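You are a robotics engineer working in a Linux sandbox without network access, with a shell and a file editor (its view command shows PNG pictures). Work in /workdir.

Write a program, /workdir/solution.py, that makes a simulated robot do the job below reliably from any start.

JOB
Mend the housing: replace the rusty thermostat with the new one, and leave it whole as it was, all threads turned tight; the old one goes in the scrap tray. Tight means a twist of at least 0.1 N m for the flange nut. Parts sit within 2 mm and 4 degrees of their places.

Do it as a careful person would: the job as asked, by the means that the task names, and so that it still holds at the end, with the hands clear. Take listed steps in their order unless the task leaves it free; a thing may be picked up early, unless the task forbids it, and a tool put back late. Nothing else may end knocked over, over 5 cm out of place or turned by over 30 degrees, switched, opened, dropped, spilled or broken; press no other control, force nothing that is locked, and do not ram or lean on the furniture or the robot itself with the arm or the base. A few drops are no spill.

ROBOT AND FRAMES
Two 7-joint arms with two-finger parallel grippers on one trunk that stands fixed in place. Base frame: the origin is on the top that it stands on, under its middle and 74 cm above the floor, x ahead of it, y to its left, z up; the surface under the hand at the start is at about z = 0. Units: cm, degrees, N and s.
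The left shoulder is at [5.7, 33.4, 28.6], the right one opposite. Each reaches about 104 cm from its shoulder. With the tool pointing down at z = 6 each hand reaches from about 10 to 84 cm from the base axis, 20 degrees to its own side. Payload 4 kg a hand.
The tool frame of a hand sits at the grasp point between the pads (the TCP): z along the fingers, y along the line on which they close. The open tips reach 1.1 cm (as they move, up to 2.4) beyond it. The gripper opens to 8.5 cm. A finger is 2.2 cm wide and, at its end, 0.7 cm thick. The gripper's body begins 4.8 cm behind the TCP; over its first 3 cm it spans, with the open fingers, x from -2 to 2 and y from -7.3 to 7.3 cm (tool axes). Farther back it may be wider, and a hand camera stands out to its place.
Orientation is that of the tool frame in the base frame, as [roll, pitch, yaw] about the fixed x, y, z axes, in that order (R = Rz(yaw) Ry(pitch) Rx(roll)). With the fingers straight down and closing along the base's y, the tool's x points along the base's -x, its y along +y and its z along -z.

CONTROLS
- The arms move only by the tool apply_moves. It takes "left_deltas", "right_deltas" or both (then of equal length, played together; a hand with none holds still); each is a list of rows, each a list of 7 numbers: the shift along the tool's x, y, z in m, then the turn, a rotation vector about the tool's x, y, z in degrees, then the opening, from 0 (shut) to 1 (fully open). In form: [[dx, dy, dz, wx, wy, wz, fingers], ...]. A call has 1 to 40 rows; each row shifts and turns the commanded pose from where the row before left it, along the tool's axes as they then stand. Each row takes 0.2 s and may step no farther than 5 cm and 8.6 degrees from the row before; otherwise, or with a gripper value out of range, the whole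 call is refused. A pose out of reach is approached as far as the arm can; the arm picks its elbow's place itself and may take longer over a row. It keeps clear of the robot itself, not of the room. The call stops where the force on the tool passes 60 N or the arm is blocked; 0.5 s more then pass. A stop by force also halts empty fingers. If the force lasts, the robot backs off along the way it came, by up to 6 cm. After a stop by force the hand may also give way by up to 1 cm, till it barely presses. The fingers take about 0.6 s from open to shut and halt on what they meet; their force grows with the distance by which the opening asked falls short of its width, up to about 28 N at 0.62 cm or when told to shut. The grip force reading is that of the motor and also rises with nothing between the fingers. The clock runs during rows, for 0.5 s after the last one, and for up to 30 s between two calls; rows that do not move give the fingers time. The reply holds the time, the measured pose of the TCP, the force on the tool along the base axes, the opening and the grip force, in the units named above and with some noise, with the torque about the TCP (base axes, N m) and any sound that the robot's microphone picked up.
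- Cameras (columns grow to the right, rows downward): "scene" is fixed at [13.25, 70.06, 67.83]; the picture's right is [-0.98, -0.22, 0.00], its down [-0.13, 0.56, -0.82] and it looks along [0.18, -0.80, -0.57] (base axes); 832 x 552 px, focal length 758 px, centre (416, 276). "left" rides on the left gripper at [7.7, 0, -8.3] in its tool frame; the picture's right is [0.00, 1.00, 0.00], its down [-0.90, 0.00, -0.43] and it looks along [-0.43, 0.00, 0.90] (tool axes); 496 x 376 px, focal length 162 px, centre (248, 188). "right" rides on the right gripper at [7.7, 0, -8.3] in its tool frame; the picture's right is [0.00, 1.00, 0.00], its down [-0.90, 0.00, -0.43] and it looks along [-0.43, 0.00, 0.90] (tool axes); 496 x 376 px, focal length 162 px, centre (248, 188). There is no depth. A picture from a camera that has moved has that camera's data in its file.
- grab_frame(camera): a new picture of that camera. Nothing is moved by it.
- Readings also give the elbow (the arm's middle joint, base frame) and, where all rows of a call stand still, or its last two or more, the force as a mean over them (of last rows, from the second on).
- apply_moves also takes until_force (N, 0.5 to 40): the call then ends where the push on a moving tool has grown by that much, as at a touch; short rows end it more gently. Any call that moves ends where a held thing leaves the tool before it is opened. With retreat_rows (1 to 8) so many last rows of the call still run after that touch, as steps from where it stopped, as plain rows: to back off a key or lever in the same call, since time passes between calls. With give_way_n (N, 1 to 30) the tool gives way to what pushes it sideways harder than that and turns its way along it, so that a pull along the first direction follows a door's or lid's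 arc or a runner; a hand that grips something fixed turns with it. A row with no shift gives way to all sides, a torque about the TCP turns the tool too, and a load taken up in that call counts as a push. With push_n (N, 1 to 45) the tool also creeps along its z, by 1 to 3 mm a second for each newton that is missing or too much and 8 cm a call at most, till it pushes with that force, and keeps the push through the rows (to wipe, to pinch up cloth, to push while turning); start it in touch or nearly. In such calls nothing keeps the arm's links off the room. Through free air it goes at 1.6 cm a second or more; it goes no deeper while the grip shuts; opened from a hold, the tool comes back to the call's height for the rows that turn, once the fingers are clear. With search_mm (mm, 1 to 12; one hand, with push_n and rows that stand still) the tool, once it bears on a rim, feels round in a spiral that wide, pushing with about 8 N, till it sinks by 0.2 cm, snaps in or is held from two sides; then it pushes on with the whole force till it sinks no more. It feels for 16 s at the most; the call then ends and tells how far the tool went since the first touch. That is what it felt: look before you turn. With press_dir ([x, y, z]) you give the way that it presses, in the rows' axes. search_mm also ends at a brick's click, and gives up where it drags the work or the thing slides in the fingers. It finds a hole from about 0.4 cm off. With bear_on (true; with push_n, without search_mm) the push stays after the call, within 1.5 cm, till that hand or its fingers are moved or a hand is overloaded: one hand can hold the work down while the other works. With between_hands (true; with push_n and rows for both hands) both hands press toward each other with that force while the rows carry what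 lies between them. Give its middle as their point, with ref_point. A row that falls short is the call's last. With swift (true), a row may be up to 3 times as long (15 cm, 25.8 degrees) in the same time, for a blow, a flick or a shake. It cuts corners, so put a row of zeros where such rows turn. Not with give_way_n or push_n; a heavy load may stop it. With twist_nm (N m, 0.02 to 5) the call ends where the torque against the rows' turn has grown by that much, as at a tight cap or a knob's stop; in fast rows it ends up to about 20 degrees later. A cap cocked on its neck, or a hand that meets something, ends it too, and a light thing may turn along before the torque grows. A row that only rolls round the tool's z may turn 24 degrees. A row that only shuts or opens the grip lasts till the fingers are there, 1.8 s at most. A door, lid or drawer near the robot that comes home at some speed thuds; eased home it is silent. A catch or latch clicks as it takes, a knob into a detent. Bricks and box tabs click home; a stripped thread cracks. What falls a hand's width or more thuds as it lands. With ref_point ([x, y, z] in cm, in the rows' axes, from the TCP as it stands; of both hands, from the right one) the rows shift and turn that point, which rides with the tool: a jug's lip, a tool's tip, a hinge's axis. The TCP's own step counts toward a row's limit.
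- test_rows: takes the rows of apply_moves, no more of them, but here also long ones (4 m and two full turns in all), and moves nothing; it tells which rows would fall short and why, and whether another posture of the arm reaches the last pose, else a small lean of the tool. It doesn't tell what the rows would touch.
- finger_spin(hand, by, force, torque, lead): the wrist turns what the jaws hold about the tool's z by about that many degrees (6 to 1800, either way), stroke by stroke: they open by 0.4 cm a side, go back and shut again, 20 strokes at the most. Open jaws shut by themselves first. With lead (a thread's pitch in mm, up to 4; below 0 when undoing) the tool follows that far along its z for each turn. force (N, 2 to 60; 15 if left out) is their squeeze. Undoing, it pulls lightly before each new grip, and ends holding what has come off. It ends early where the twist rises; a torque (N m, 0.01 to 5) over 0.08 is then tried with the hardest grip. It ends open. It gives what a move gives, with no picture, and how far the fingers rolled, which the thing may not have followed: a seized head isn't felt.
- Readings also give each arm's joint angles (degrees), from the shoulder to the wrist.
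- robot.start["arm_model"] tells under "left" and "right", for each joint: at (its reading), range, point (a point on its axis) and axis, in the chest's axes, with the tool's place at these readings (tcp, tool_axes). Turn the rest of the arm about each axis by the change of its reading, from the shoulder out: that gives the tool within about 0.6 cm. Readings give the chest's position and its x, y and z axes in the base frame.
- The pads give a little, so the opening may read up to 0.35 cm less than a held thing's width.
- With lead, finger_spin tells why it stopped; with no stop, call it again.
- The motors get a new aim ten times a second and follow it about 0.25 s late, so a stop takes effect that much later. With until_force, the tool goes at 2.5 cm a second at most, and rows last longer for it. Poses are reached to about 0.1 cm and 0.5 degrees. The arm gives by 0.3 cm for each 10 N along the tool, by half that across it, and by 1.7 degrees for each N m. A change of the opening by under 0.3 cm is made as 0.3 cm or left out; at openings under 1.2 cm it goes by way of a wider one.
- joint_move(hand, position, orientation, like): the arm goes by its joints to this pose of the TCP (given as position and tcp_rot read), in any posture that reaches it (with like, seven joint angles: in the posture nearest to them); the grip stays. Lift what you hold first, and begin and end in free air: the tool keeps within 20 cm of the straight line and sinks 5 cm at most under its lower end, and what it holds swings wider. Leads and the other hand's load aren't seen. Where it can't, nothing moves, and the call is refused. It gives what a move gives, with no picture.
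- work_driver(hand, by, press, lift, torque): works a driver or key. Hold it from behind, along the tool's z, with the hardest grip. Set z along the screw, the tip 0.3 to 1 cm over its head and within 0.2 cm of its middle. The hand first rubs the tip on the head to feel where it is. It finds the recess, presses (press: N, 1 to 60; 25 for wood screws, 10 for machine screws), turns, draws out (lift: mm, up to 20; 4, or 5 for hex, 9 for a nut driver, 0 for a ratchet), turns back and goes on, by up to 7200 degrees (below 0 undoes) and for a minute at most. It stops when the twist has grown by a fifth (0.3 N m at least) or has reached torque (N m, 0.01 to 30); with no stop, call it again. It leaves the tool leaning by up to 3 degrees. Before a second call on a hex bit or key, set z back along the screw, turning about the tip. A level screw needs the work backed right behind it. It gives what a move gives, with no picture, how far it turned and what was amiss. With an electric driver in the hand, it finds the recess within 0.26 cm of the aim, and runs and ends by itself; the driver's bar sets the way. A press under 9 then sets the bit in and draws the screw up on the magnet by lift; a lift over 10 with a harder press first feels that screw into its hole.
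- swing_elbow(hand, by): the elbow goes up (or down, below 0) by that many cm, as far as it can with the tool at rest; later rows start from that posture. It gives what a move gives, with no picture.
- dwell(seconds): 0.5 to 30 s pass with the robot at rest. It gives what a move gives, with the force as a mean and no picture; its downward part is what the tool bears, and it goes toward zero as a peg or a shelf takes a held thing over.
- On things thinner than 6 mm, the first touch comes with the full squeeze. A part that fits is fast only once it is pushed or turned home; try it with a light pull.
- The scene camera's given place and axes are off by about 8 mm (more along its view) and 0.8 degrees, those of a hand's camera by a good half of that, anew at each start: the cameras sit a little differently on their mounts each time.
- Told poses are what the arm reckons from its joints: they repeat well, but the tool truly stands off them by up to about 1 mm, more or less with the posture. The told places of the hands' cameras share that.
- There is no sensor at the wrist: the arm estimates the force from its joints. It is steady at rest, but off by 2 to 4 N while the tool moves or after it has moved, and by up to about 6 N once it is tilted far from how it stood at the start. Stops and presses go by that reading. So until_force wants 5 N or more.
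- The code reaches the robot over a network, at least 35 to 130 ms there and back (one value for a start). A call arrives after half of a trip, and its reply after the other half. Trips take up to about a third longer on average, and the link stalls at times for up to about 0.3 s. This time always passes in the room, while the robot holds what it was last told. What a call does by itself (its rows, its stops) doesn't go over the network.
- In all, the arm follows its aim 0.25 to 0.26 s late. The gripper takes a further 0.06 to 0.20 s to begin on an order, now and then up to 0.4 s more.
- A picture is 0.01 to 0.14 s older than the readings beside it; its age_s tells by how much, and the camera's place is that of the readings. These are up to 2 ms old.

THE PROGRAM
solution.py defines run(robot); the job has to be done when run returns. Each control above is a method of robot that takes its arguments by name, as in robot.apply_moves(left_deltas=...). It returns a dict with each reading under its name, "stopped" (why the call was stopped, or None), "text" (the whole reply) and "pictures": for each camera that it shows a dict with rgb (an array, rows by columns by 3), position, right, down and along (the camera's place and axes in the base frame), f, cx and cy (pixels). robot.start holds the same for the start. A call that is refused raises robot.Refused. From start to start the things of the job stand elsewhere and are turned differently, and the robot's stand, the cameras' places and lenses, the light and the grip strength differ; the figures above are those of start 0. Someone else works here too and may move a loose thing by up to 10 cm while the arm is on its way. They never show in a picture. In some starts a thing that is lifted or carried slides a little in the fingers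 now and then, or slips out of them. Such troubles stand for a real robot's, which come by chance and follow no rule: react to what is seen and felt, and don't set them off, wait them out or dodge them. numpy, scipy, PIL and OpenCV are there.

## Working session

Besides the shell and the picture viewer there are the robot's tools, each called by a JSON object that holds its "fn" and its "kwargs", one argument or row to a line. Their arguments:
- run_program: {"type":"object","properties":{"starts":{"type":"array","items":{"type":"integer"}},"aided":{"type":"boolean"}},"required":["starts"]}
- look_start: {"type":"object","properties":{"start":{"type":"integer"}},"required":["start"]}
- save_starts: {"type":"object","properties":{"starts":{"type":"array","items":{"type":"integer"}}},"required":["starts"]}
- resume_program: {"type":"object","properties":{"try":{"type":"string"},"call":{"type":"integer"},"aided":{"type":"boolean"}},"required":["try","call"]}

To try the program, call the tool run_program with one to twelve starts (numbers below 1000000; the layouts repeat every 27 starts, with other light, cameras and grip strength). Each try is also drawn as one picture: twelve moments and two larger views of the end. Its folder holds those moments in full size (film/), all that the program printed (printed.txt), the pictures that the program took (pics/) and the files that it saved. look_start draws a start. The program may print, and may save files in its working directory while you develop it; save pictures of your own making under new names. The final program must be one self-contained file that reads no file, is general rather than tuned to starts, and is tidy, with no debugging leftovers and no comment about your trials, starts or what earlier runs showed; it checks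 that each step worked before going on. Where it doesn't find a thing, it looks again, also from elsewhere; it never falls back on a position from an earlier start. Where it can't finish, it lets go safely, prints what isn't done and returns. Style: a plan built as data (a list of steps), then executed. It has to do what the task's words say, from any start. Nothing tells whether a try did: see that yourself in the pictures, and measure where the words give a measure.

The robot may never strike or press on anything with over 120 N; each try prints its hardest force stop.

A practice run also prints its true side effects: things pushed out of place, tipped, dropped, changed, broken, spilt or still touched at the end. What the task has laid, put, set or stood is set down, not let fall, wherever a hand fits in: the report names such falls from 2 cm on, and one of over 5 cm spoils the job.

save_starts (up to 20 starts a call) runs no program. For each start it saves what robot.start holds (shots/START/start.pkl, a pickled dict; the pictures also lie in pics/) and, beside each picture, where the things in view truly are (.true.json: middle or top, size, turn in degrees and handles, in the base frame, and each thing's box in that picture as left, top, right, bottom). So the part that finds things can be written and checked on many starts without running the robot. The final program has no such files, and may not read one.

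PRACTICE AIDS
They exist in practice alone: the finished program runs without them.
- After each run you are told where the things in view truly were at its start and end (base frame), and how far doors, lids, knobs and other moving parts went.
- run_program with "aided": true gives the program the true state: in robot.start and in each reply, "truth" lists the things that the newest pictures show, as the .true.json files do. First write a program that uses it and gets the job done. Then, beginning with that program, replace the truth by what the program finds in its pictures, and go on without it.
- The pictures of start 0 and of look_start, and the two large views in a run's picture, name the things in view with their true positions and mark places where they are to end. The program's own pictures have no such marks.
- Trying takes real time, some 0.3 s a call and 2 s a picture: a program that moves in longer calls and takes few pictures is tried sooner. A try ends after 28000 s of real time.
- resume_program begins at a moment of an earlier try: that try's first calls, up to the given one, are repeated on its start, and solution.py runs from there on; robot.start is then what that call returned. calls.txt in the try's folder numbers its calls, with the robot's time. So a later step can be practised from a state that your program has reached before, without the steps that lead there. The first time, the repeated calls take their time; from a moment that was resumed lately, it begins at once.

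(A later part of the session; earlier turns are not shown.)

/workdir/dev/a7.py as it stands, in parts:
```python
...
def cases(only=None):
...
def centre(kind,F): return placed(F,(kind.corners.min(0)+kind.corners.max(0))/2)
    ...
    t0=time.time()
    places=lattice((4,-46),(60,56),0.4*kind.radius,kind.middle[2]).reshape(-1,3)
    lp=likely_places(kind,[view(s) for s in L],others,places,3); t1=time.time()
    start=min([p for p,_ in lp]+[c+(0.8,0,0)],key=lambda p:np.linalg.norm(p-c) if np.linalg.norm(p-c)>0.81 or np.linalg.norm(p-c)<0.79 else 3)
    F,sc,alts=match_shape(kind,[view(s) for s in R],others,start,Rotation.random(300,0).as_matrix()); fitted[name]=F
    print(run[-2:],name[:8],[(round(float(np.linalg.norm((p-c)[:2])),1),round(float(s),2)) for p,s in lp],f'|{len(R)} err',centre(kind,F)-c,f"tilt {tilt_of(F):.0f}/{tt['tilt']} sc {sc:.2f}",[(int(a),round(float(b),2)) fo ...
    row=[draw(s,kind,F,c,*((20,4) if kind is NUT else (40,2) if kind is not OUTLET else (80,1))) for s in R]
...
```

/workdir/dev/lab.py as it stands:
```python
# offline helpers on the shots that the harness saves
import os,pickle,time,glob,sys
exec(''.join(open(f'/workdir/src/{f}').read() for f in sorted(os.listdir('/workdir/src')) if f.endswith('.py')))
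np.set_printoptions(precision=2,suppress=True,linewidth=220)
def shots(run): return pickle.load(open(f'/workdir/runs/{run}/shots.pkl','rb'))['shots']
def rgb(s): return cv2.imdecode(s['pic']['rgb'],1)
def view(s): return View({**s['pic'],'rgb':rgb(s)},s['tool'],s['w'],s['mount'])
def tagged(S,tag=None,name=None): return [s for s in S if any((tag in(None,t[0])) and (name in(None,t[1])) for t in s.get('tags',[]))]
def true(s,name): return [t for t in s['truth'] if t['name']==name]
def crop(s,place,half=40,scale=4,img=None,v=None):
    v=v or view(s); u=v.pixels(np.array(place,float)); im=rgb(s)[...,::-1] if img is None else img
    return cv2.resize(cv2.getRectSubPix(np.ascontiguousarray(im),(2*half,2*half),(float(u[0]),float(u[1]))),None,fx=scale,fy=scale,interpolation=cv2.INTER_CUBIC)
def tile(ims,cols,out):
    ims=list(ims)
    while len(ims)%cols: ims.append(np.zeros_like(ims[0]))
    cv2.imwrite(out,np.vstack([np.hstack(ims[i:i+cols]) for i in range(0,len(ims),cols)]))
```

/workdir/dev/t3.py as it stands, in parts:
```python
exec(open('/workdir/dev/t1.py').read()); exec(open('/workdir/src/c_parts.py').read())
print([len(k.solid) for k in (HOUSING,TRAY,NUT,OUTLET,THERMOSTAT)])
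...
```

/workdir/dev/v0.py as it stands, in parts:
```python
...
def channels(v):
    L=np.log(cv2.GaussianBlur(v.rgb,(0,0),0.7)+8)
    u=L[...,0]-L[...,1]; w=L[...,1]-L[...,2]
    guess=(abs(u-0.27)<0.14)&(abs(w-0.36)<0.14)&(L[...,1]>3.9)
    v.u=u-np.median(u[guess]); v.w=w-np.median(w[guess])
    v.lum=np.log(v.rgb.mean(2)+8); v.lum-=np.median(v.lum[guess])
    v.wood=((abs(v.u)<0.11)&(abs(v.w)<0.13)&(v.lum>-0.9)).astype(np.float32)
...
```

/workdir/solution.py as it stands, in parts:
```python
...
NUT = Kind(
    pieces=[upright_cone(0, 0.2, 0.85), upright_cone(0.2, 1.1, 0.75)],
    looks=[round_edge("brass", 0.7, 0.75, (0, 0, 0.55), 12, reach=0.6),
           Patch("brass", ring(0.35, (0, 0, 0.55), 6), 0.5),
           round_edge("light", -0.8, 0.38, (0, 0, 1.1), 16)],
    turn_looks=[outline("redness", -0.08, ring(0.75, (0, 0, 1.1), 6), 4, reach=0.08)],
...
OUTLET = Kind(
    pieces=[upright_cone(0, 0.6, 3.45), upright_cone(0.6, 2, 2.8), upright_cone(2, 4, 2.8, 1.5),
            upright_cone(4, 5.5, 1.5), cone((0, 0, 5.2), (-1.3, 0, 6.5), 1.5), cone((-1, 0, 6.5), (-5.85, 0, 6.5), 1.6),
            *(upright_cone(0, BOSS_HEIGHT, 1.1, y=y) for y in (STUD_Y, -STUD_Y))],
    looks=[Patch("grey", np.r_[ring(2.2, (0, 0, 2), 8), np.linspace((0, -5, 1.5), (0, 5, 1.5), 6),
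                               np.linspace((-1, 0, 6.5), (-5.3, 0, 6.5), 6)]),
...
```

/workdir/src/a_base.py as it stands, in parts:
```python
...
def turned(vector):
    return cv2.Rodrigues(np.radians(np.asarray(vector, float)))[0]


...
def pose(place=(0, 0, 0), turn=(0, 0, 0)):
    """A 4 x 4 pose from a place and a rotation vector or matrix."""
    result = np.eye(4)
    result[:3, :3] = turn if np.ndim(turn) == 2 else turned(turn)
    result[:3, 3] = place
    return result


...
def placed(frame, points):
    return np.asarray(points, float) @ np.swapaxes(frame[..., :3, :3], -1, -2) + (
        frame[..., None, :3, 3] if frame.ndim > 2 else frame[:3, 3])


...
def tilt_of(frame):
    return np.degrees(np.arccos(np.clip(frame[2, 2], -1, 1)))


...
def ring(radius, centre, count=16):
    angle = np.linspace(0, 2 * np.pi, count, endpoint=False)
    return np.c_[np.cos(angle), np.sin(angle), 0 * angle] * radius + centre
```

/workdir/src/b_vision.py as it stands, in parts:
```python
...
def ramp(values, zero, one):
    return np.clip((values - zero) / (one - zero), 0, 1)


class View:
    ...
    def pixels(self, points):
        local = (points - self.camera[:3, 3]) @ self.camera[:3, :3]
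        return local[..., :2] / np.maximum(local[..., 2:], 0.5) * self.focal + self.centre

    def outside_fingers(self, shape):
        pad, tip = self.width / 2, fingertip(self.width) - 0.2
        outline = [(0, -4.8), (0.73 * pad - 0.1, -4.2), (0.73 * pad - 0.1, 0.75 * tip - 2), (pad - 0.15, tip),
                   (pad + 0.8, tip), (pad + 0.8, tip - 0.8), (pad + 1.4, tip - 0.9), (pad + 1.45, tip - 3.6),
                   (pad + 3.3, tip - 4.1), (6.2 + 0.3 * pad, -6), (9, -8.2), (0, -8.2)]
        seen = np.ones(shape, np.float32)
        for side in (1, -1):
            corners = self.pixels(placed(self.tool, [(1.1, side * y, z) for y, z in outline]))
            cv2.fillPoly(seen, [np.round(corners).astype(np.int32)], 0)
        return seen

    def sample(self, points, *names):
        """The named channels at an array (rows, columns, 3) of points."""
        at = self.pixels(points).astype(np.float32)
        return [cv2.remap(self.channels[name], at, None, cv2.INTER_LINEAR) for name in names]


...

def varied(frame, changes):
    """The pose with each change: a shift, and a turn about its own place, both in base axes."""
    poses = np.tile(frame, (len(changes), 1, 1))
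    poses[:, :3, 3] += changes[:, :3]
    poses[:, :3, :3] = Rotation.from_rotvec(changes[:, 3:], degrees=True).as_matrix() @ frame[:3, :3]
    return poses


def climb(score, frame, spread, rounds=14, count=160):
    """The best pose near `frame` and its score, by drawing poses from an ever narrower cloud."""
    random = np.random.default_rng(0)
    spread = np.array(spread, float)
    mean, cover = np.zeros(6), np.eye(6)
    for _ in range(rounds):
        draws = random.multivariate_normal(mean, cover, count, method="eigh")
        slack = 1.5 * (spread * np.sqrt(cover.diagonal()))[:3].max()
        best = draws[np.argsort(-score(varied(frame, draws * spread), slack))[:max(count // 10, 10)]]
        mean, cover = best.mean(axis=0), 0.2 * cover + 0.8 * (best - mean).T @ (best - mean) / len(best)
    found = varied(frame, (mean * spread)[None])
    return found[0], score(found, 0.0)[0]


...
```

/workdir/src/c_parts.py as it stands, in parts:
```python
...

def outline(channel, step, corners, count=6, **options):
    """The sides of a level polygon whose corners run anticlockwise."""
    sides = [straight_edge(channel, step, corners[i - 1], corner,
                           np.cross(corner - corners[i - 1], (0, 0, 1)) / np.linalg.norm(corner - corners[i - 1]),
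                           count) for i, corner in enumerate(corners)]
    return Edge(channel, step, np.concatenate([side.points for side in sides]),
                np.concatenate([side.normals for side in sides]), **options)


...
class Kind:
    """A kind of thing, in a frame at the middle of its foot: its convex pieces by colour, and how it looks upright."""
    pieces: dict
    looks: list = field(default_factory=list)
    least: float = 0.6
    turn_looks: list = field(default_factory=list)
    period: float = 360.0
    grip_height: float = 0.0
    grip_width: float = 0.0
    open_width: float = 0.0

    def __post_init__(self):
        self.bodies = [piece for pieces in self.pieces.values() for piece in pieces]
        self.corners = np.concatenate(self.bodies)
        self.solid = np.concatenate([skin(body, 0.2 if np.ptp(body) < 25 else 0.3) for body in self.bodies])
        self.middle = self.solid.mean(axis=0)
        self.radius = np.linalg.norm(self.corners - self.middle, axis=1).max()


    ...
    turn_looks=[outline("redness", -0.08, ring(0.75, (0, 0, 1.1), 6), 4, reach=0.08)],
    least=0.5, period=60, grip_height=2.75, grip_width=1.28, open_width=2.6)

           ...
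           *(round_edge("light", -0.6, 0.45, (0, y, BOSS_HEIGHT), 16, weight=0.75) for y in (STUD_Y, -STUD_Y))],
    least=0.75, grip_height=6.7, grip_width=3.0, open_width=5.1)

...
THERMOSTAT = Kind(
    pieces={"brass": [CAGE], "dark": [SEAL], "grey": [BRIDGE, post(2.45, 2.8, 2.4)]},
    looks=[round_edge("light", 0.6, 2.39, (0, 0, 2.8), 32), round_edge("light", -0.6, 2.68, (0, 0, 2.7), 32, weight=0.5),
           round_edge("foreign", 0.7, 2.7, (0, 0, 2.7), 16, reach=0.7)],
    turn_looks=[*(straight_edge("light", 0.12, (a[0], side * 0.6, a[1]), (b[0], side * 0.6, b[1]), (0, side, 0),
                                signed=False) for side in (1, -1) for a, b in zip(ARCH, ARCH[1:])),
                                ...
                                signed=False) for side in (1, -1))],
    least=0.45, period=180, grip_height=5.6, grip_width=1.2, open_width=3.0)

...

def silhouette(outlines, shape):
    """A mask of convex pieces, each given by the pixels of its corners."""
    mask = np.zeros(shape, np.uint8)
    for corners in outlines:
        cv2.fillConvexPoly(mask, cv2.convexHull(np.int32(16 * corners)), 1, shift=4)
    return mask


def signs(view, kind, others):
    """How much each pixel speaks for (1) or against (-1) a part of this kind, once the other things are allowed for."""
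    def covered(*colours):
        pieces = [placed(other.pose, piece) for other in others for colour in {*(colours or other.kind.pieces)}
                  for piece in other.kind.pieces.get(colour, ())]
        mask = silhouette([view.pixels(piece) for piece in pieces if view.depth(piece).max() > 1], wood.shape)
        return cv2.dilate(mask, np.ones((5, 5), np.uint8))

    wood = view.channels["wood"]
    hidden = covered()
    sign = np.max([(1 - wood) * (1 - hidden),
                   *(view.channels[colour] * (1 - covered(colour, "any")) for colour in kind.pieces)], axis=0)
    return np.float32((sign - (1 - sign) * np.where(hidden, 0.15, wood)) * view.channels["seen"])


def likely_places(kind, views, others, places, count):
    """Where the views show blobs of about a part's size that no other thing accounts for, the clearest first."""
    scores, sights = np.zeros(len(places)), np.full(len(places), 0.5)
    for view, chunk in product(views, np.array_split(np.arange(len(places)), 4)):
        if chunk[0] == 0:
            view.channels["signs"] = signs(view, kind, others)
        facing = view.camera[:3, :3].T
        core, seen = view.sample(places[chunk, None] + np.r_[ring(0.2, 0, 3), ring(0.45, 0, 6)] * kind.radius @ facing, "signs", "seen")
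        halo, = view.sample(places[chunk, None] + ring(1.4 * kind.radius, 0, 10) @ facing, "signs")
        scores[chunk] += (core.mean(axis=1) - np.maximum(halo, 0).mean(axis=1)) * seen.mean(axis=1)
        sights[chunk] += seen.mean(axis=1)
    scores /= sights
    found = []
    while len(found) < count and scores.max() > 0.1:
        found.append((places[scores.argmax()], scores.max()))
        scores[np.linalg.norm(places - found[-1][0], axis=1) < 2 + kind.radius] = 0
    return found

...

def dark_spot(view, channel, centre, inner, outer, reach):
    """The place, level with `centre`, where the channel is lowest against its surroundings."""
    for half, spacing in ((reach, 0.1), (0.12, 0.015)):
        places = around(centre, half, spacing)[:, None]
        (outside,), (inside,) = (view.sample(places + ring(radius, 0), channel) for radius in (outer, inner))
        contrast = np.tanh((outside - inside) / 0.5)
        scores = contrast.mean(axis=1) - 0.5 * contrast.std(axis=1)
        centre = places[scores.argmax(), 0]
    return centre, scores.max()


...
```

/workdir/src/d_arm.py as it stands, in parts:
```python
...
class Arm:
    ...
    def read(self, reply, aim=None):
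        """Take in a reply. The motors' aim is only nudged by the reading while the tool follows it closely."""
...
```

View /workdir/dev/out/a7.png

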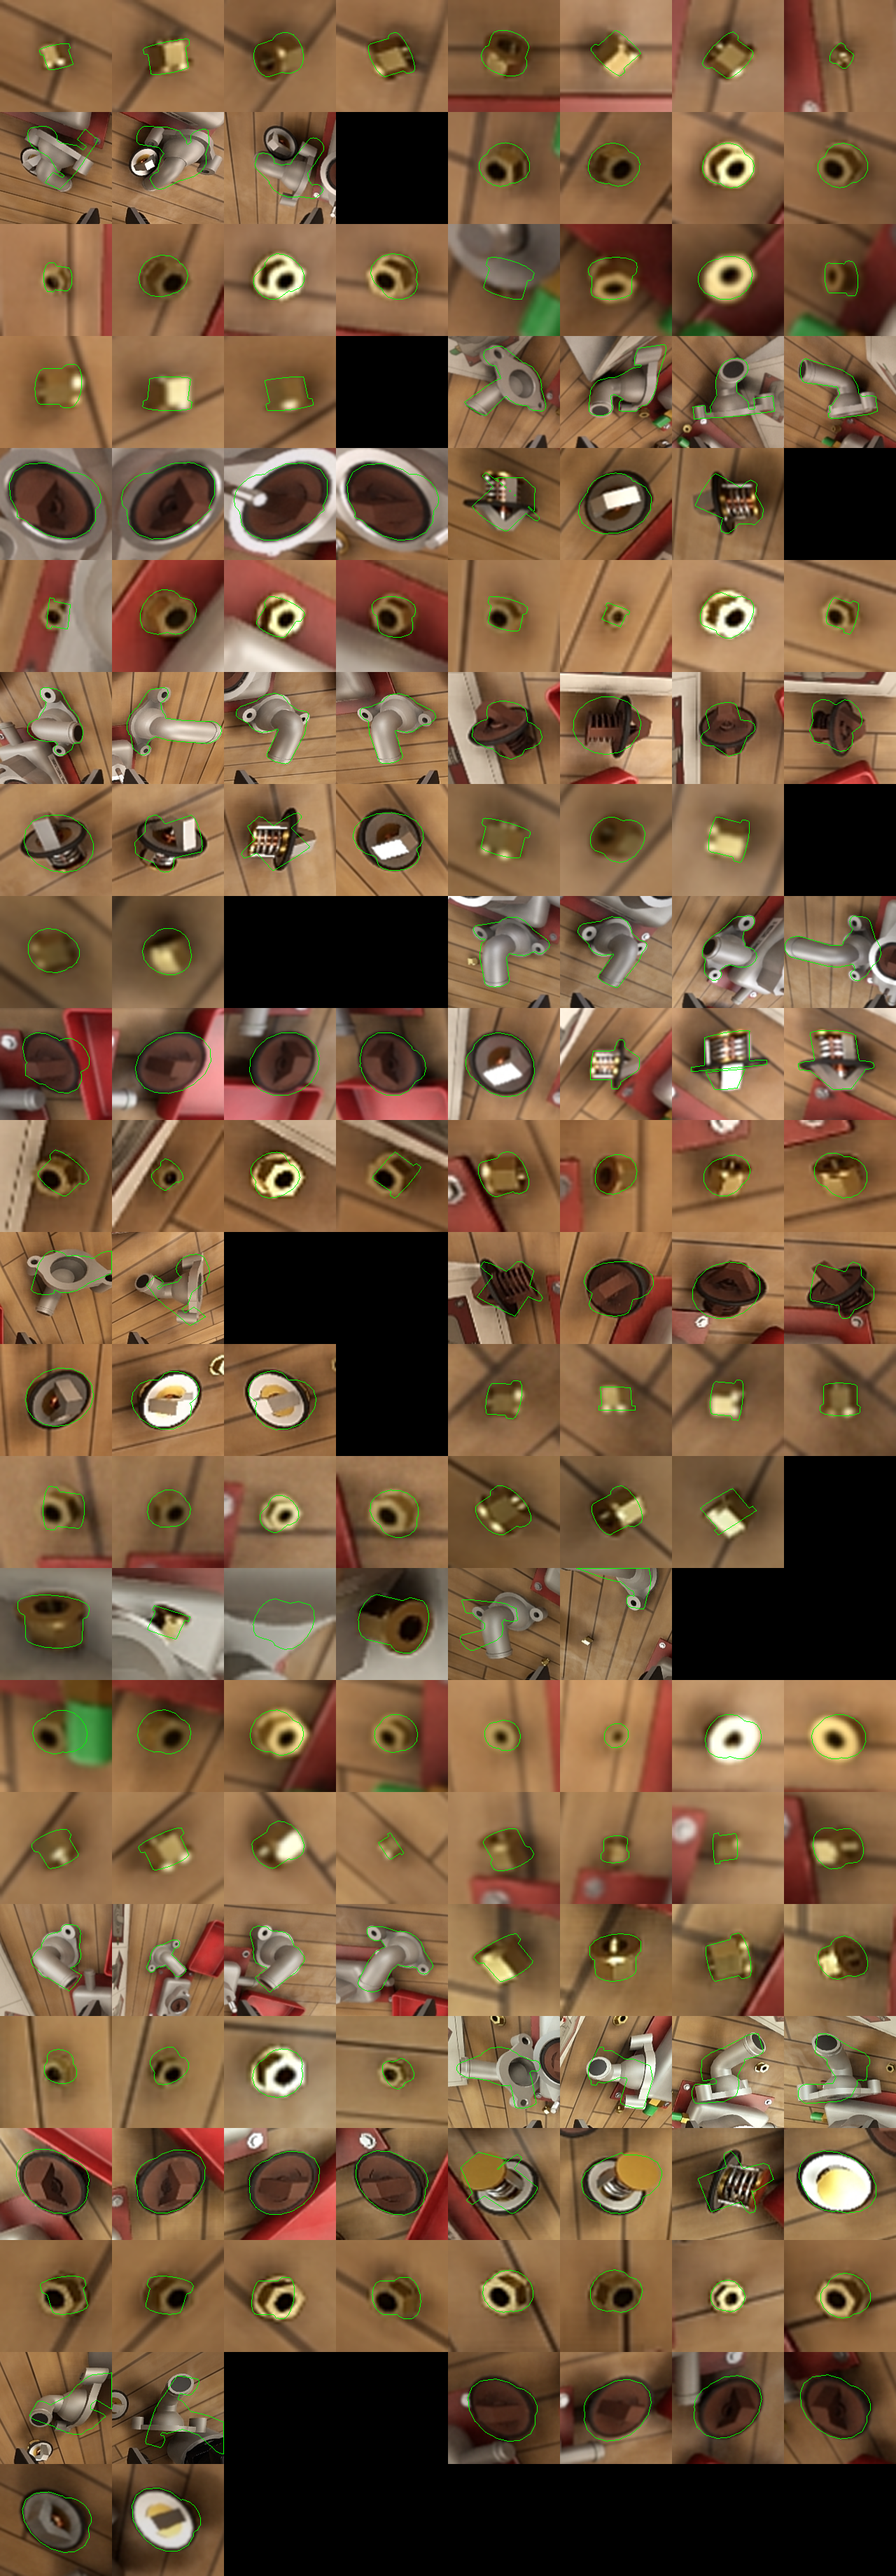

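```bash
cd /workdir && cat > dev/a8.py <<'E'
__name__='x'
exec(open('/workdir/dev/a7.py').read())
ims=[]
want={('40','second nut'),('44','first nut'),('43','first nut'),('50','first nut'),('41','new thermostat'),('42','rusty thermostat'),('44','rusty thermostat'),('49','outlet'),('44','outlet'),('49','new thermostat')}
for run,name,kind,L,R,c,tt,others,fitted in cases():
    if (run[-2:],name) not in want: continue
    a=((20,4) if kind is NUT else (40,2) if kind is not OUTLET else (80,1)); row=[]
    for s in R:
        v=view(s); g=signs(v,kind,others); g=np.uint8(np.dstack([g]*3)*127+128)
        row+=[crop(s,c,*a,v=v),crop(s,c,*a,img=g,v=v)]
    ims+=row+[np.zeros_like(row[0])]*(8-len(row))
tile(ims,8,'/workdir/dev/out/a8.png')
E
python3 dev/a8.py
```

```text
(no output)
```

View /workdir/dev/out/a8.png

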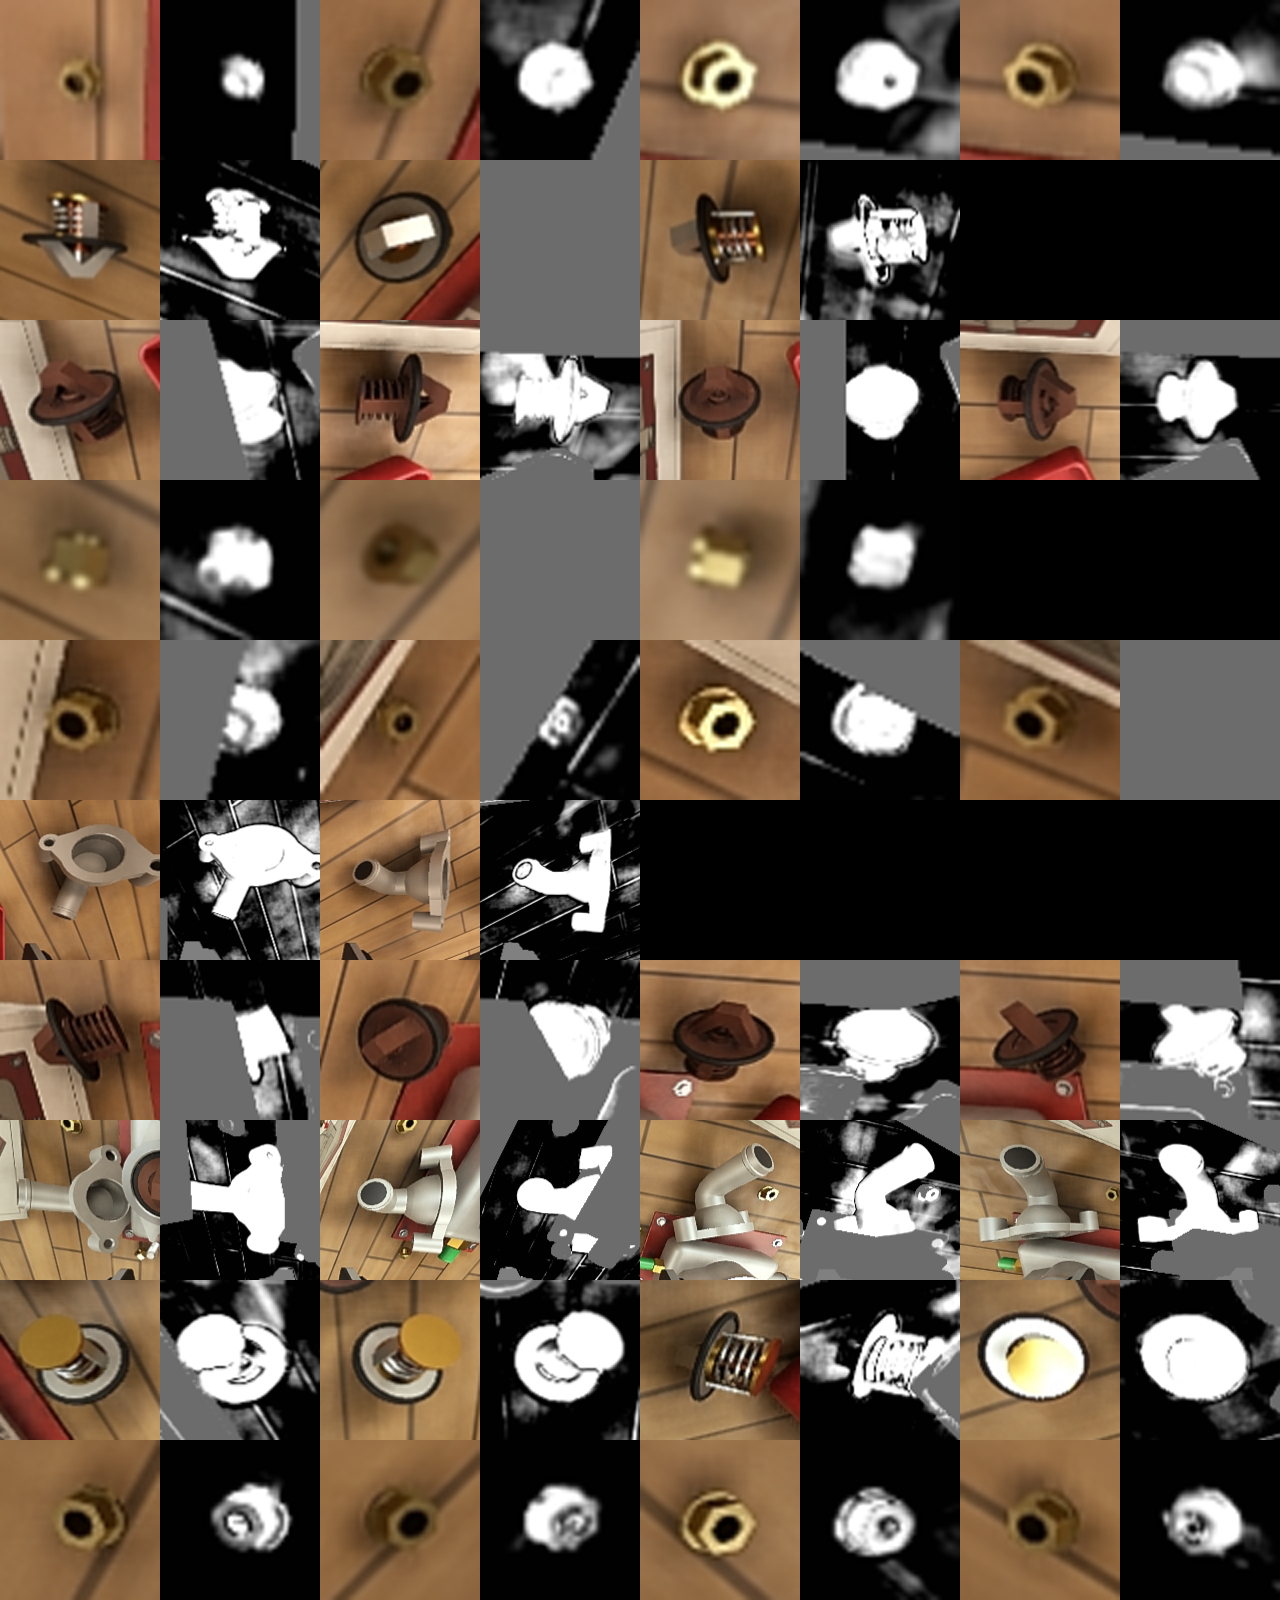

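```bash
cd /workdir && python3 - <<'E'
p='src/c_parts.py'; s=open(p).read()
a=s.index('def silhouette('); b=s.index('def dark_spot(view')
s=s[:a]+'''def silhouette(outlines, shape):
    """A mask of convex pieces, each given by the pixels of its corners."""
    mask = np.zeros(shape, np.uint8)
    for corners in filter(len, outlines):
        cv2.fillConvexPoly(mask, cv2.convexHull(np.int32(16 * corners)), 1, shift=4)
    return mask


def signs(view, kind, others):
    """How much each pixel speaks for (1) or against (-1) a part of this kind, once the other things are allowed for."""
    def covered(*colours):
        outlines = [view.outline(placed(other.pose, piece)) for other in others
                    for colour in colours or other.kind.pieces for piece in other.kind.pieces.get(colour, ())]
        return cv2.dilate(silhouette(outlines, wood.shape), np.ones((5, 5), np.uint8))

    wood = view.channels["wood"]
    sign = np.max([view.channels[colour] * (1 - covered(colour, "any")) for colour in kind.pieces], axis=0)
    return np.float32((sign - (1 - sign) * np.where(covered(), 0.15, 0.3 + 0.7 * wood)) * view.channels["seen"])


def likely_places(kind, views, others, places, count):
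    """Where the views show blobs of about a part's size that no other thing accounts for, the clearest first."""
    scores, sights = 0.0, 0.5
    for view in views:
        view.channels["signs"] = signs(view, kind, others)
        facing = kind.radius * view.camera[:3, :3].T
        core, seen = view.sample(places[:, None] + np.r_[ring(0.2, 0, 3), ring(0.45, 0, 6)] @ facing, "signs", "seen")
        halo, = view.sample(places[:, None] + ring(1.4, 0, 10) @ facing, "signs")
        scores += (core.mean(axis=1) - np.maximum(halo, 0).mean(axis=1)) * seen.mean(axis=1)
        sights += seen.mean(axis=1)
    scores /= sights
    found = []
    while len(found) < count and scores.max() > 0.05:
        found.append((places[scores.argmax()], scores.max()))
        scores[np.linalg.norm(places - found[-1][0], axis=1) < 2 + kind.radius] = 0
    return found


class Likeness:
    """Scores poses of a part near a place by its outline and its dark marks, up to about 1."""
    SIZE = 64

    def __init__(self, kind, views, others, place):
        self.kind, self.windows = kind, []
        for view in views:
            zoom = self.SIZE / (3.6 * kind.radius + 1) * view.depth(place) / view.focal
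            corner = self.SIZE / 2 - zoom * view.pixels(place)
            window = cv2.warpAffine(signs(view, kind, others), np.c_[zoom * np.eye(2), corner], (self.SIZE,) * 2)
            self.windows.append((view, zoom, corner, window))
        self.area = len(views) * ConvexHull(kind.corners).area / 4 * (self.SIZE / (3.6 * kind.radius + 1)) ** 2

    def __call__(self, poses, slack=0.0):
        kind, total = self.kind, 0.0
        points, ends = placed(poses, kind.corners), np.cumsum([len(body) for body in kind.bodies])[:-1]
        marks, normals = placed(poses, kind.marks[:, :3]), kind.marks[:, 3:] @ np.swapaxes(poses[:, :3, :3], 1, 2)
        for view, zoom, corner, window in self.windows:
            pieces = np.split(view.pixels(points) * zoom + corner, ends, axis=1)
            masks = np.array([silhouette(outlines, window.shape).ravel() for outlines in zip(*pieces)])
            toward = view.camera[:3, 3] - marks
            facing = ramp((normals * toward).sum(axis=2) / np.linalg.norm(toward, axis=2), 0, 0.6)
            black, seen = view.sample(marks, "black", "seen")
            total += masks @ window.ravel() / self.area + MARKS * (facing * seen * (black - 0.3)).mean(axis=1) / len(self.windows)
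        return total


MARKS = 1.0


def match_shape(kind, views, others, place):
    """The resting poses of a part near `place` that explain the views best, with their scores."""
    score = Likeness(kind, views, others, place)
    shift, found = 0.1 + 0.15 * kind.radius, []
    for turns in kind.rests:
        seeds = np.array([pose(spot, turned((0, 0, yaw)) @ turn) @ pose(-kind.middle) for turn in turns
                          for yaw in range(0, 360, 20) for spot in [place, *ring(1.5 * shift, place, 6)]])
        seeds[:, 2, 3] += place[2] - kind.middle[2] - placed(seeds, kind.corners)[..., 2].min(axis=1)
        tries = [climb(score, seeds[at], (shift, shift, 0.1, 0, 0, 12), 6, 50, kind.middle) for at in np.argsort(-score(seeds))[:6]]
        found.append(climb(score, max(tries, key=lambda item: item[1])[0], (shift / 2, shift / 2, 0.1, 0, 0, 6), 8, 80, kind.middle))
    return sorted(found, key=lambda item: -item[1])


'''+s[b:]
s=s.replace('''    open_width: float = 0.0

''','''    open_width: float = 0.0
    marks: np.ndarray = None
    rests: list = field(default_factory=list)

''')
s=s.replace('''def outline(channel''','''def dark_ring(radius, centre, normal, count=6):
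    """Points round a centre, each with the way that it faces."""
    turn = Rotation.align_vectors([normal], [(0, 0, 1)])[0]
    return np.c_[turn.apply(ring(radius, 0, count)) + centre, np.tile(normal, (count, 1))]


def outline(channel''')
s=s.replace('''    least=0.5, period=60,''','''    marks=np.r_[dark_ring(0.2, (0, 0, 1.1), (0, 0, 1)), dark_ring(0.2, (0, 0, 0), (0, 0, -1))],
    least=0.5, period=60,''')
s=s.replace('''    least=0.75, grip''','''    marks=dark_ring(0.8, (-5.85, 0, 6.5), (-1, 0, 0)),
    least=0.75, grip''')
s=s.replace('''    least=0.45, period=180,''','''    marks=np.r_[dark_ring(2.55, (0, 0, 2.8), (0, 0, 1), 16), dark_ring(2.55, (0, 0, 2.45), (0, 0, -1), 16),
                np.c_[ring(2.65, (0, 0, 2.6)), ring(1, 0)]],
    least=0.45, period=180,''')
open(p,'w').write(s)
p='src/b_vision.py'; s=open(p).read()
s=s.replace('''    def outside_fingers(''','''    def outline(self, corners):
        """The pixels of the corners of a convex body, cut off where it passes the camera."""
        depth = self.depth(corners) - 1
        front, back = depth > 0, depth <= 0
        share = depth[front, None] / (depth[front, None] - depth[back])
        cuts = corners[front, None] + share[..., None] * (corners[back] - corners[front, None])
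        return self.pixels(np.r_[corners[front], cuts.reshape(-1, 3)])

    def outside_fingers(''')
s=s.replace('''            "rust":''','''            "black": ramp(light, -0.7, -1.3),
            "rust":''')
s=s.replace('''def varied(frame, changes):
    """The pose with each change: a shift, and a turn about its own place, both in base axes."""
    poses = np.tile(frame, (len(changes), 1, 1))''','''def varied(frame, changes, pivot):
    """The pose with each change: a shift, and a turn about the pivot that it carries, both in base axes."""
    poses = np.tile(frame @ pose(pivot), (len(changes), 1, 1))''').replace('''@ frame[:3, :3]
    return poses''','''@ frame[:3, :3]
    return poses @ pose(np.negative(pivot))''')
s=s.replace('rounds=14, count=160)','rounds=14, count=160, pivot=(0, 0, 0))').replace('draws * spread), slack','draws * spread, pivot), slack').replace('(mean * spread)[None])','(mean * spread)[None], pivot)')
open(p,'w').write(s)
E
cat > dev/a9.py <<'E'
exec(open('/workdir/dev/lab.py').read())
from scipy.spatial import Delaunay
for n,k in (('nut',NUT),('th',THERMOSTAT),('out',OUTLET)):
    H=ConvexHull(k.corners); print(n,k.middle,k.radius,len(H.equations),H.area/4)
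    d=-(H.equations[:,:3]@k.middle+H.equations[:,3]); foot=k.middle+d[:,None]*H.equations[:,:3]
    ok=(foot@H.equations[:,:3].T+H.equations[:,3]).max(1)<1e-3
    for e,dd in sorted({(tuple(np.round(e[:3],2)+0),round(x,2)) for e,x in zip(H.equations[ok],d[ok])},key=lambda t:t[0][2]): print('  ',np.array(e),round(np.degrees(np.arccos(-e[2]))),dd)
E
python3 dev/a9.py | awk '{printf "%s;", $0} END{print ""}' | sed 's/  */ /g' | fold -w 220
```

```text
nut [-0. -0. 0.42] 0.9739427644921528 92 2.296382327046273; [ 0. 0. -1.] 0 0.42; [ 0.55 -0.82 0.16] 99 0.79; [-0.97 -0.19 0.16] 99 0.79; [-0.97 0.19 0.16] 99 0.79; [-0.55 0.82 0.16] 99 0.79; [-0.82 0.55 0.16] 99 0.79; [0
.97 0.19 0.16] 99 0.79; [0.82 0.55 0.16] 99 0.79; [-0.55 -0.82 0.16] 99 0.79; [0.19 0.97 0.16] 99 0.79; [0.55 0.82 0.16] 99 0.79; [ 0.97 -0.19 0.16] 99 0.79; [ 0.19 -0.97 0.16] 99 0.79; [-0.82 -0.55 0.16] 99 0.79; [-0.19
 0.97 0.16] 99 0.79; [-0.19 -0.97 0.16] 99 0.79; [ 0.82 -0.55 0.16] 99 0.79; [0. 0. 1.] 180 0.68;th [-0. -0.01 2.35] 2.848521006505484 100 19.92022828474326; [ 0. 0. -1.] 0 2.35; [-0.76 0.51 -0.4 ] 66 2.39; [ 0.18 -0.9 -
0.4 ] 66 2.38; [-0.51 0.76 -0.4 ] 66 2.39; [ 0.9 0.18 -0.4 ] 66 2.39; [-0.18 -0.9 -0.4 ] 66 2.38; [ 0.51 0.76 -0.4 ] 66 2.39; [-0.9 0.18 -0.4 ] 66 2.39; [ 0.18 0.9 -0.4 ] 66 2.39; [ 0.76 0.51 -0.4 ] 66 2.39; [-0.9 -0.18 
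-0.4 ] 66 2.38; [ 0.9 -0.18 -0.4 ] 66 2.38; [-0.18 0.9 -0.4 ] 66 2.39; [ 0.76 -0.51 -0.4 ] 66 2.38; [ 0.51 -0.76 -0.4 ] 66 2.38; [-0.51 -0.76 -0.4 ] 66 2.38; [-0.76 -0.51 -0.4 ] 66 2.38; [0.59 0.39 0.71] 135 2.18; [ 0.59
 -0.39 0.71] 135 2.18; [0.39 0.59 0.71] 135 2.19; [-0.39 0.59 0.71] 135 2.19; [ 0.39 -0.59 0.71] 135 2.18; [-0.59 0.39 0.71] 135 2.18; [-0.59 -0.39 0.71] 135 2.18; [-0.39 -0.59 0.71] 135 2.18; [0. 0.65 0.76] 139 2.1; [0.
65 0. 0.76] 139 2.1; [-0.65 0. 0.76] 139 2.1; [ 0. -0.65 0.76] 139 2.09; [0. 0. 1.] 180 2.25;out [-0.44 -0. 1.9 ] 8.227778167912605 130 69.63844772456969; [ 0. 0. -1.] 0 1.9; [-0.88 0.18 -0.44] 64 3.49; [-0.88 -0.18 -0.4
4] 64 3.49; [-0.81 -0.45 -0.38] 68 3.54; [-0.81 0.45 -0.38] 68 3.54; [0.91 0.18 0.38] 112 3.03; [ 0.91 -0.18 0.38] 112 3.03;
```

```bash
cd /workdir && python3 - <<'E'
p='src/c_parts.py'; s=open(p).read()
s=s.replace('''    rests: list = field(default_factory=list)
''','')
s=s.replace('''        self.middle = self.solid.mean(axis=0)
        self.radius = np.linalg.norm(self.corners - self.middle, axis=1).max()
''','''        self.hull = ConvexHull(self.corners)
        self.middle = self.corners[self.hull.vertices].mean(axis=0) * (0, 0, 0) + (self.corners.min(0) + self.corners.max(0)) / 2 * (0.7, 1, 0.9)
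        self.radius = np.linalg.norm(self.corners - self.middle, axis=1).max()

    def rests(self):
        """The turns in which the part can lie on a level top, grouped by their tilt."""
        planes, groups = self.hull.equations, {}
        feet = self.middle - planes[:, :3] * (planes @ np.r_[self.middle, 1])[:, None]
        overhang = (feet @ planes[:, :3].T + planes[:, 3]).max(axis=1)
        for down in planes[overhang < 0.01 * self.radius, :3]:
            turn = Rotation.align_vectors([(0, 0, -1)], [down])[0].as_matrix()
            group = groups.setdefault(round(tilt_of(turn) / 22.5), [])
            if all(down @ other[2] > -0.95 for other in group):
                group.append(turn)
        return list(groups.values())
''')
s=s.replace('for turns in kind.rests:','for turns in kind.rests():')
open(p,'w').write(s)
p='dev/a7.py'; s=open(p).read()
s=s.replace("F,sc,alts=match_shape(kind,[view(s) for s in R],others,start,Rotation.random(300,0).as_matrix()); fitted[name]=F",
"start=np.r_[start[:2],kind.middle[2]+max(c[2]-(4.1 if kind is OUTLET else 0.85 if kind is NUT else 2.5),0)]; found=match_shape(kind,[view(s) for s in R],others,start); F,sc=found[0]; fitted[name]=F; alts=[(tilt_of(f),g) for f,g in found[1:4]]")
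s=s.replace("print(run[-2:],name[:8],","print('OK ' if abs(tilt_of(F)-tt['tilt'])<12 and np.linalg.norm(centre(kind,F)-c)<0.1*kind.radius+0.2 else 'BAD',run[-2:],name[:8],")
open(p,'w').write(s)
E
python3 - <<'E'
exec(open('/workdir/dev/lab.py').read())
for k in (NUT,THERMOSTAT,OUTLET): print(k.middle,k.radius,[[round(tilt_of(t)) for t in g] for g in k.rests()])
E
python3 dev/a7.py
```

```text
[0.  0.  0.5] 0.9836284867774012 [[99, 99, 99, 99, 99, 99, 99, 99, 99, 99, 99, 99, 99, 99, 99, 99], [0], [180]]
[0.   0.   2.07] 2.7969447616998093 [[137, 137, 135, 135, 135, 139, 139], [66, 66, 66, 66, 66, 66, 66, 66, 66, 66, 66, 66, 66, 66, 66, 66], [0], [180]]
[-0.84  0.    3.65] 6.9858159866976175 [[97, 100], [113, 113], [67, 67, 64], [133, 133, 132, 132], [0]]Traceback (most recent call last):
  File "/workdir/dev/a7.py", line 28, in <module>
    lp=likely_places(kind,[view(s) for s in L],others,places,3); t1=time.time()
  File "<string>", line 472, in likely_places
  File "<string>", line 159, in sample
cv2.error: OpenCV(4.12.0) /io/opencv/modules/imgproc/src/imgwarp.cpp:1713: error: (-215:Assertion failed) dst.cols < SHRT_MAX && dst.rows < SHRT_MAX && src.cols < SHRT_MAX && src.rows < SHRT_MAX in function 'remap'
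```

```bash
cd /workdir && python3 - <<'E'
p='src/c_parts.py'; s=open(p).read()
a=s.index('        facing = kind.radius'); b=s.index('    scores /= sights')
s=s[:a]+'''        core, halo = (np.array([view.sample(places + offset, "signs", "seen")
                                for offset in offsets * kind.radius @ view.camera[:3, :3].T])
                      for offsets in (np.r_[ring(0.2, 0, 3), ring(0.45, 0, 6)], ring(1.4, 0, 10)))
        sign, seen = core.mean(axis=0)
        scores += (sign - np.maximum(halo[:, 0], 0).mean(axis=0)) * seen
        sights += seen
'''+s[b:]
s=s.replace('''    scores /= sights
    found = []''','''    scores, places, found = (scores / sights).ravel(), places.reshape(-1, 3), []''')
open(p,'w').write(s)
p='dev/a7.py'; s=open(p).read()
s=s.replace("kind.middle[2]).reshape(-1,3)","kind.middle[2])")
open(p,'w').write(s)
E
python3 dev/a7.py
```

```text
OK  39 first nu [(0.2, 0.26)] |4 err [ 0.04 -0.01 -0.04] tilt 99/103 sc 0.59 [(180, 0.31), (0, 0.28)] 0.1 0.8s
OK  39 second n [(0.0, 0.58)] |4 err [ 0.03 -0.   -0.14] tilt 99/103 sc 0.61 [(180, 0.34), (0, 0.28)] 0.1 0.8s
BAD 39 outlet [(4.3, 0.51), (55.2, 0.06)] |3 err [ 1.58  0.66 -1.01] tilt 132/66 sc 0.86 [(67, 0.84), (112, 0.68), (0, 0.64)] 0.0 2.8s
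OK  40 first nu [(0.3, 0.55)] |4 err [ 0.08 -0.02 -0.05] tilt 0/0 sc 1.17 [(180, 1.07), (99, 0.74)] 0.1 0.8s
OK  40 second n [(0.1, 0.64), (57.5, 0.05)] |4 err [ 0.05  0.04 -0.11] tilt 0/0 sc 1.00 [(179, 0.88), (99, 0.71)] 0.1 0.8s
BAD 41 first nu [(0.2, 0.73)] |4 err [-0.07  0.01 -0.31] tilt 99/36 sc 0.57 [(180, 0.5), (0, 0.49)] 0.1 0.8s
BAD 41 second n [(0.3, 0.17)] |3 err [-0.17 -0.07 -0.29] tilt 99/103 sc 0.44 [(180, 0.13), (0, 0.1)] 0.1 0.6s
BAD 41 outlet [(71.4, 0.5), (2.8, 0.43)] |4 err [-2.43 -2.23 -0.36] tilt 133/112 sc 0.38 [(0, 0.36), (67, 0.34), (112, 0.32)] 0.0 3.8s
OK  41 rusty th [(0.9, 0.69), (62.1, 0.06)] |4 err [ 0.07 -0.06 -0.19] tilt 0/0 sc 1.00 [(179, 0.94), (66, 0.89), (137, 0.87)] 0.0 1.9s
OK  41 new ther [(28.6, 0.59), (66.9, 0.45), (0.9, 0.41)] |3 err [ 0.04  0.09 -0.13] tilt 66/66 sc 0.54 [(139, 0.37), (0, 0.32), (179, 0.25)] 0.0 1.4s
OK  42 first nu [(0.5, 0.14)] |4 err [-0.04 -0.02 -0.02] tilt 0/0 sc 0.75 [(179, 0.75), (99, 0.44)] 0.1 0.8s
OK  42 second n [(0.1, 0.47)] |4 err [ 0.    0.01 -0.07] tilt 0/0 sc 0.64 [(180, 0.55), (99, 0.36)] 0.1 0.7s
OK  42 outlet [(2.2, 0.55), (52.4, 0.35), (30.5, 0.17)] |4 err [ 0.22  0.   -0.42] tilt 0/7 sc 0.93 [(99, 0.53), (131, 0.49), (112, 0.47)] 0.0 3.3s
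OK  42 rusty th [(0.1, 0.61), (32.6, 0.34), (36.1, 0.3)] |4 err [ 0.04  0.07 -0.21] tilt 66/66 sc 0.63 [(135, 0.5), (180, 0.42), (0, 0.41)] 0.0 1.7s
OK  42 new ther [(28.2, 0.65), (0.3, 0.49), (89.6, 0.47)] |4 err [-0.07 -0.05 -0.1 ] tilt 66/66 sc 0.50 [(135, 0.34), (0, 0.29), (180, 0.25)] 0.0 1.8s
OK  43 first nu [(0.3, 0.47)] |3 err [ 0.05  0.07 -0.07] tilt 99/103 sc 0.72 [(180, 0.44), (0, 0.42)] 0.1 0.6s
OK  43 second n [(0.2, 0.74)] |2 err [0.06 0.01 0.07] tilt 99/103 sc 0.97 [(180, 0.6), (0, 0.58)] 0.1 0.4s
OK  43 outlet [(2.5, 0.5), (59.8, 0.47), (62.5, 0.13)] |4 err [ 0.18 -0.01 -0.5 ] tilt 0/7 sc 0.90 [(131, 0.63), (96, 0.56), (67, 0.53)] 0.0 3.3s
OK  43 rusty th [(0.5, 0.8), (15.4, 0.25), (55.9, 0.24)] |4 err [ 0.03 -0.04 -0.27] tilt 0/10 sc 1.01 [(180, 1.0), (139, 0.93), (66, 0.9)] 0.0 1.6s
OK  43 new ther [(1.4, 0.62), (14.6, 0.56), (72.7, 0.47)] |4 err [ 0.07  0.09 -0.09] tilt 66/66 sc 0.57 [(135, 0.43), (0, 0.38), (180, 0.34)] 0.0 1.8s
OK  44 first nu [(0.4, 0.2), (56.3, 0.06)] |4 err [-0.05  0.04 -0.13] tilt 0/0 sc 0.60 [(180, 0.55), (99, 0.28)] 0.1 0.8s
OK  44 second n [(0.2, 0.5)] |4 err [-0.05  0.05 -0.07] tilt 99/103 sc 0.69 [(180, 0.37), (0, 0.3)] 0.1 0.7s
OK  44 outlet [(4.4, 0.46)] |2 err [-0.23  0.07  0.16] tilt 132/135 sc 1.20 [(67, 0.7), (0, 0.63), (112, 0.56)] 0.0 1.8s
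OK  44 rusty th [(0.7, 0.53), (15.2, 0.49), (42.0, 0.3)] |4 err [-0.11  0.06 -0.2 ] tilt 66/67 sc 0.57 [(137, 0.43), (0, 0.37), (179, 0.36)] 0.0 1.7s
OK  44 new ther [(0.8, 0.72), (13.9, 0.53), (36.3, 0.2)] |3 err [-0.08  0.08 -0.14] tilt 0/0 sc 0.89 [(179, 0.7), (137, 0.66), (66, 0.65)] 0.0 1.4s
OK  45 first nu [(0.2, 0.36)] |4 err [ 0.01  0.01 -0.15] tilt 99/103 sc 0.40 [(180, 0.13), (0, 0.11)] 0.1 0.8s
OK  45 second n [(0.3, 0.53)] |4 err [-0.11 -0.04 -0.09] tilt 0/0 sc 0.98 [(179, 0.91), (99, 0.67)] 0.1 0.8s
OK  46 first nu [(0.4, 0.42), (41.3, 0.13)] |3 err [ 0.1   0.01 -0.01] tilt 99/103 sc 0.56 [(180, 0.27), (0, 0.24)] 0.1 0.6s
OK  46 second n [(1.0, 0.12)] |4 err [ 0.08  0.06 -0.09] tilt 99/103 sc 0.36 [(180, 0.3), (0, 0.25)] 0.1 0.8s
BAD 46 outlet [(2.4, 0.41)] |2 err [-1.4   1.96 -2.47] tilt 0/0 sc 0.09 [(133, 0.05), (67, -0.01), (96, -0.1)] 0.0 1.9s
OK  47 first nu [(0.1, 0.62), (41.9, 0.1)] |4 err [ 0.04 -0.02 -0.1 ] tilt 0/0 sc 1.04 [(179, 0.92), (99, 0.66)] 0.1 0.8s
OK  47 second n [(0.1, 0.64)] |4 err [-0.02 -0.01 -0.13] tilt 180/180 sc 0.45 [(0, 0.37), (99, 0.32)] 0.1 0.7s
OK  48 first nu [(0.3, 0.12)] |4 err [-0.    0.06 -0.1 ] tilt 99/103 sc 0.25 [(180, 0.01), (0, -0.01)] 0.1 0.9s
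OK  48 second n [(0.3, 0.42)] |4 err [-0.11  0.15 -0.09] tilt 99/103 sc 0.47 [(180, 0.27), (0, 0.24)] 0.1 0.9s
OK  48 outlet [(1.6, 0.63), (48.6, 0.4), (53.0, 0.35)] |4 err [ 0.18 -0.   -0.05] tilt 0/0 sc 0.73 [(96, 0.56), (112, 0.49), (67, 0.48)] 0.0 4.1s
OK  49 first nu [(0.4, 0.21)] |4 err [-0.02 -0.04 -0.08] tilt 99/103 sc 0.72 [(179, 0.43), (0, 0.38)] 0.1 0.9s
OK  49 second n [(0.1, 0.53)] |4 err [-0.07  0.   -0.2 ] tilt 0/0 sc 0.63 [(180, 0.52), (99, 0.39)] 0.1 0.9s
OK  49 outlet [(3.5, 0.34)] |4 err [ 0.32  0.07 -0.39] tilt 113/119 sc 0.49 [(131, 0.49), (67, 0.48), (0, 0.38)] 0.0 4.1s
OK  49 rusty th [(1.3, 0.66), (15.9, 0.35), (17.2, 0.06)] |4 err [-0.02  0.08 -0.26] tilt 0/0 sc 1.01 [(180, 0.93), (135, 0.85), (66, 0.79)] 0.0 2.0s
OK  49 new ther [(11.1, 0.64), (1.8, 0.42), (28.4, 0.14)] |4 err [-0.01  0.03 -0.03] tilt 137/139 sc 0.92 [(0, 0.68), (66, 0.68), (179, 0.65)] 0.1 1.9s
OK  50 first nu [(0.5, 0.22), (34.8, 0.1)] |4 err [-0.17 -0.08 -0.17] tilt 0/0 sc 0.62 [(180, 0.54), (99, 0.29)] 0.1 0.8s
OK  50 second n [(0.3, 0.37)] |4 err [-0.1  -0.03 -0.17] tilt 0/0 sc 0.55 [(180, 0.52), (99, 0.28)] 0.1 0.9s
OK  50 outlet [(1.3, 0.47)] |2 err [-0.24 -0.04 -0.14] tilt 113/112 sc 0.86 [(0, 0.59), (131, 0.47), (64, 0.42)] 0.0 2.1s
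OK  50 rusty th [(0.9, 0.64), (32.1, 0.4), (15.1, 0.38)] |4 err [-0.07 -0.01 -0.21] tilt 0/0 sc 0.79 [(180, 0.69), (137, 0.68), (66, 0.66)] 0.0 1.8s
OK  50 new ther [(1.0, 0.71), (23.9, 0.54), (12.7, 0.47)] |2 err [-0.1  -0.04 -0.16] tilt 0/0 sc 0.77 [(139, 0.64), (66, 0.62), (180, 0.62)] 0.0 0.9s
```

```bash
cd /workdir && python3 dev/a7.py outlet >/dev/null && cp dev/out/a7.png dev/out/a7o.png && python3 dev/a7.py nut > /dev/null
```

```text
(no output)
```

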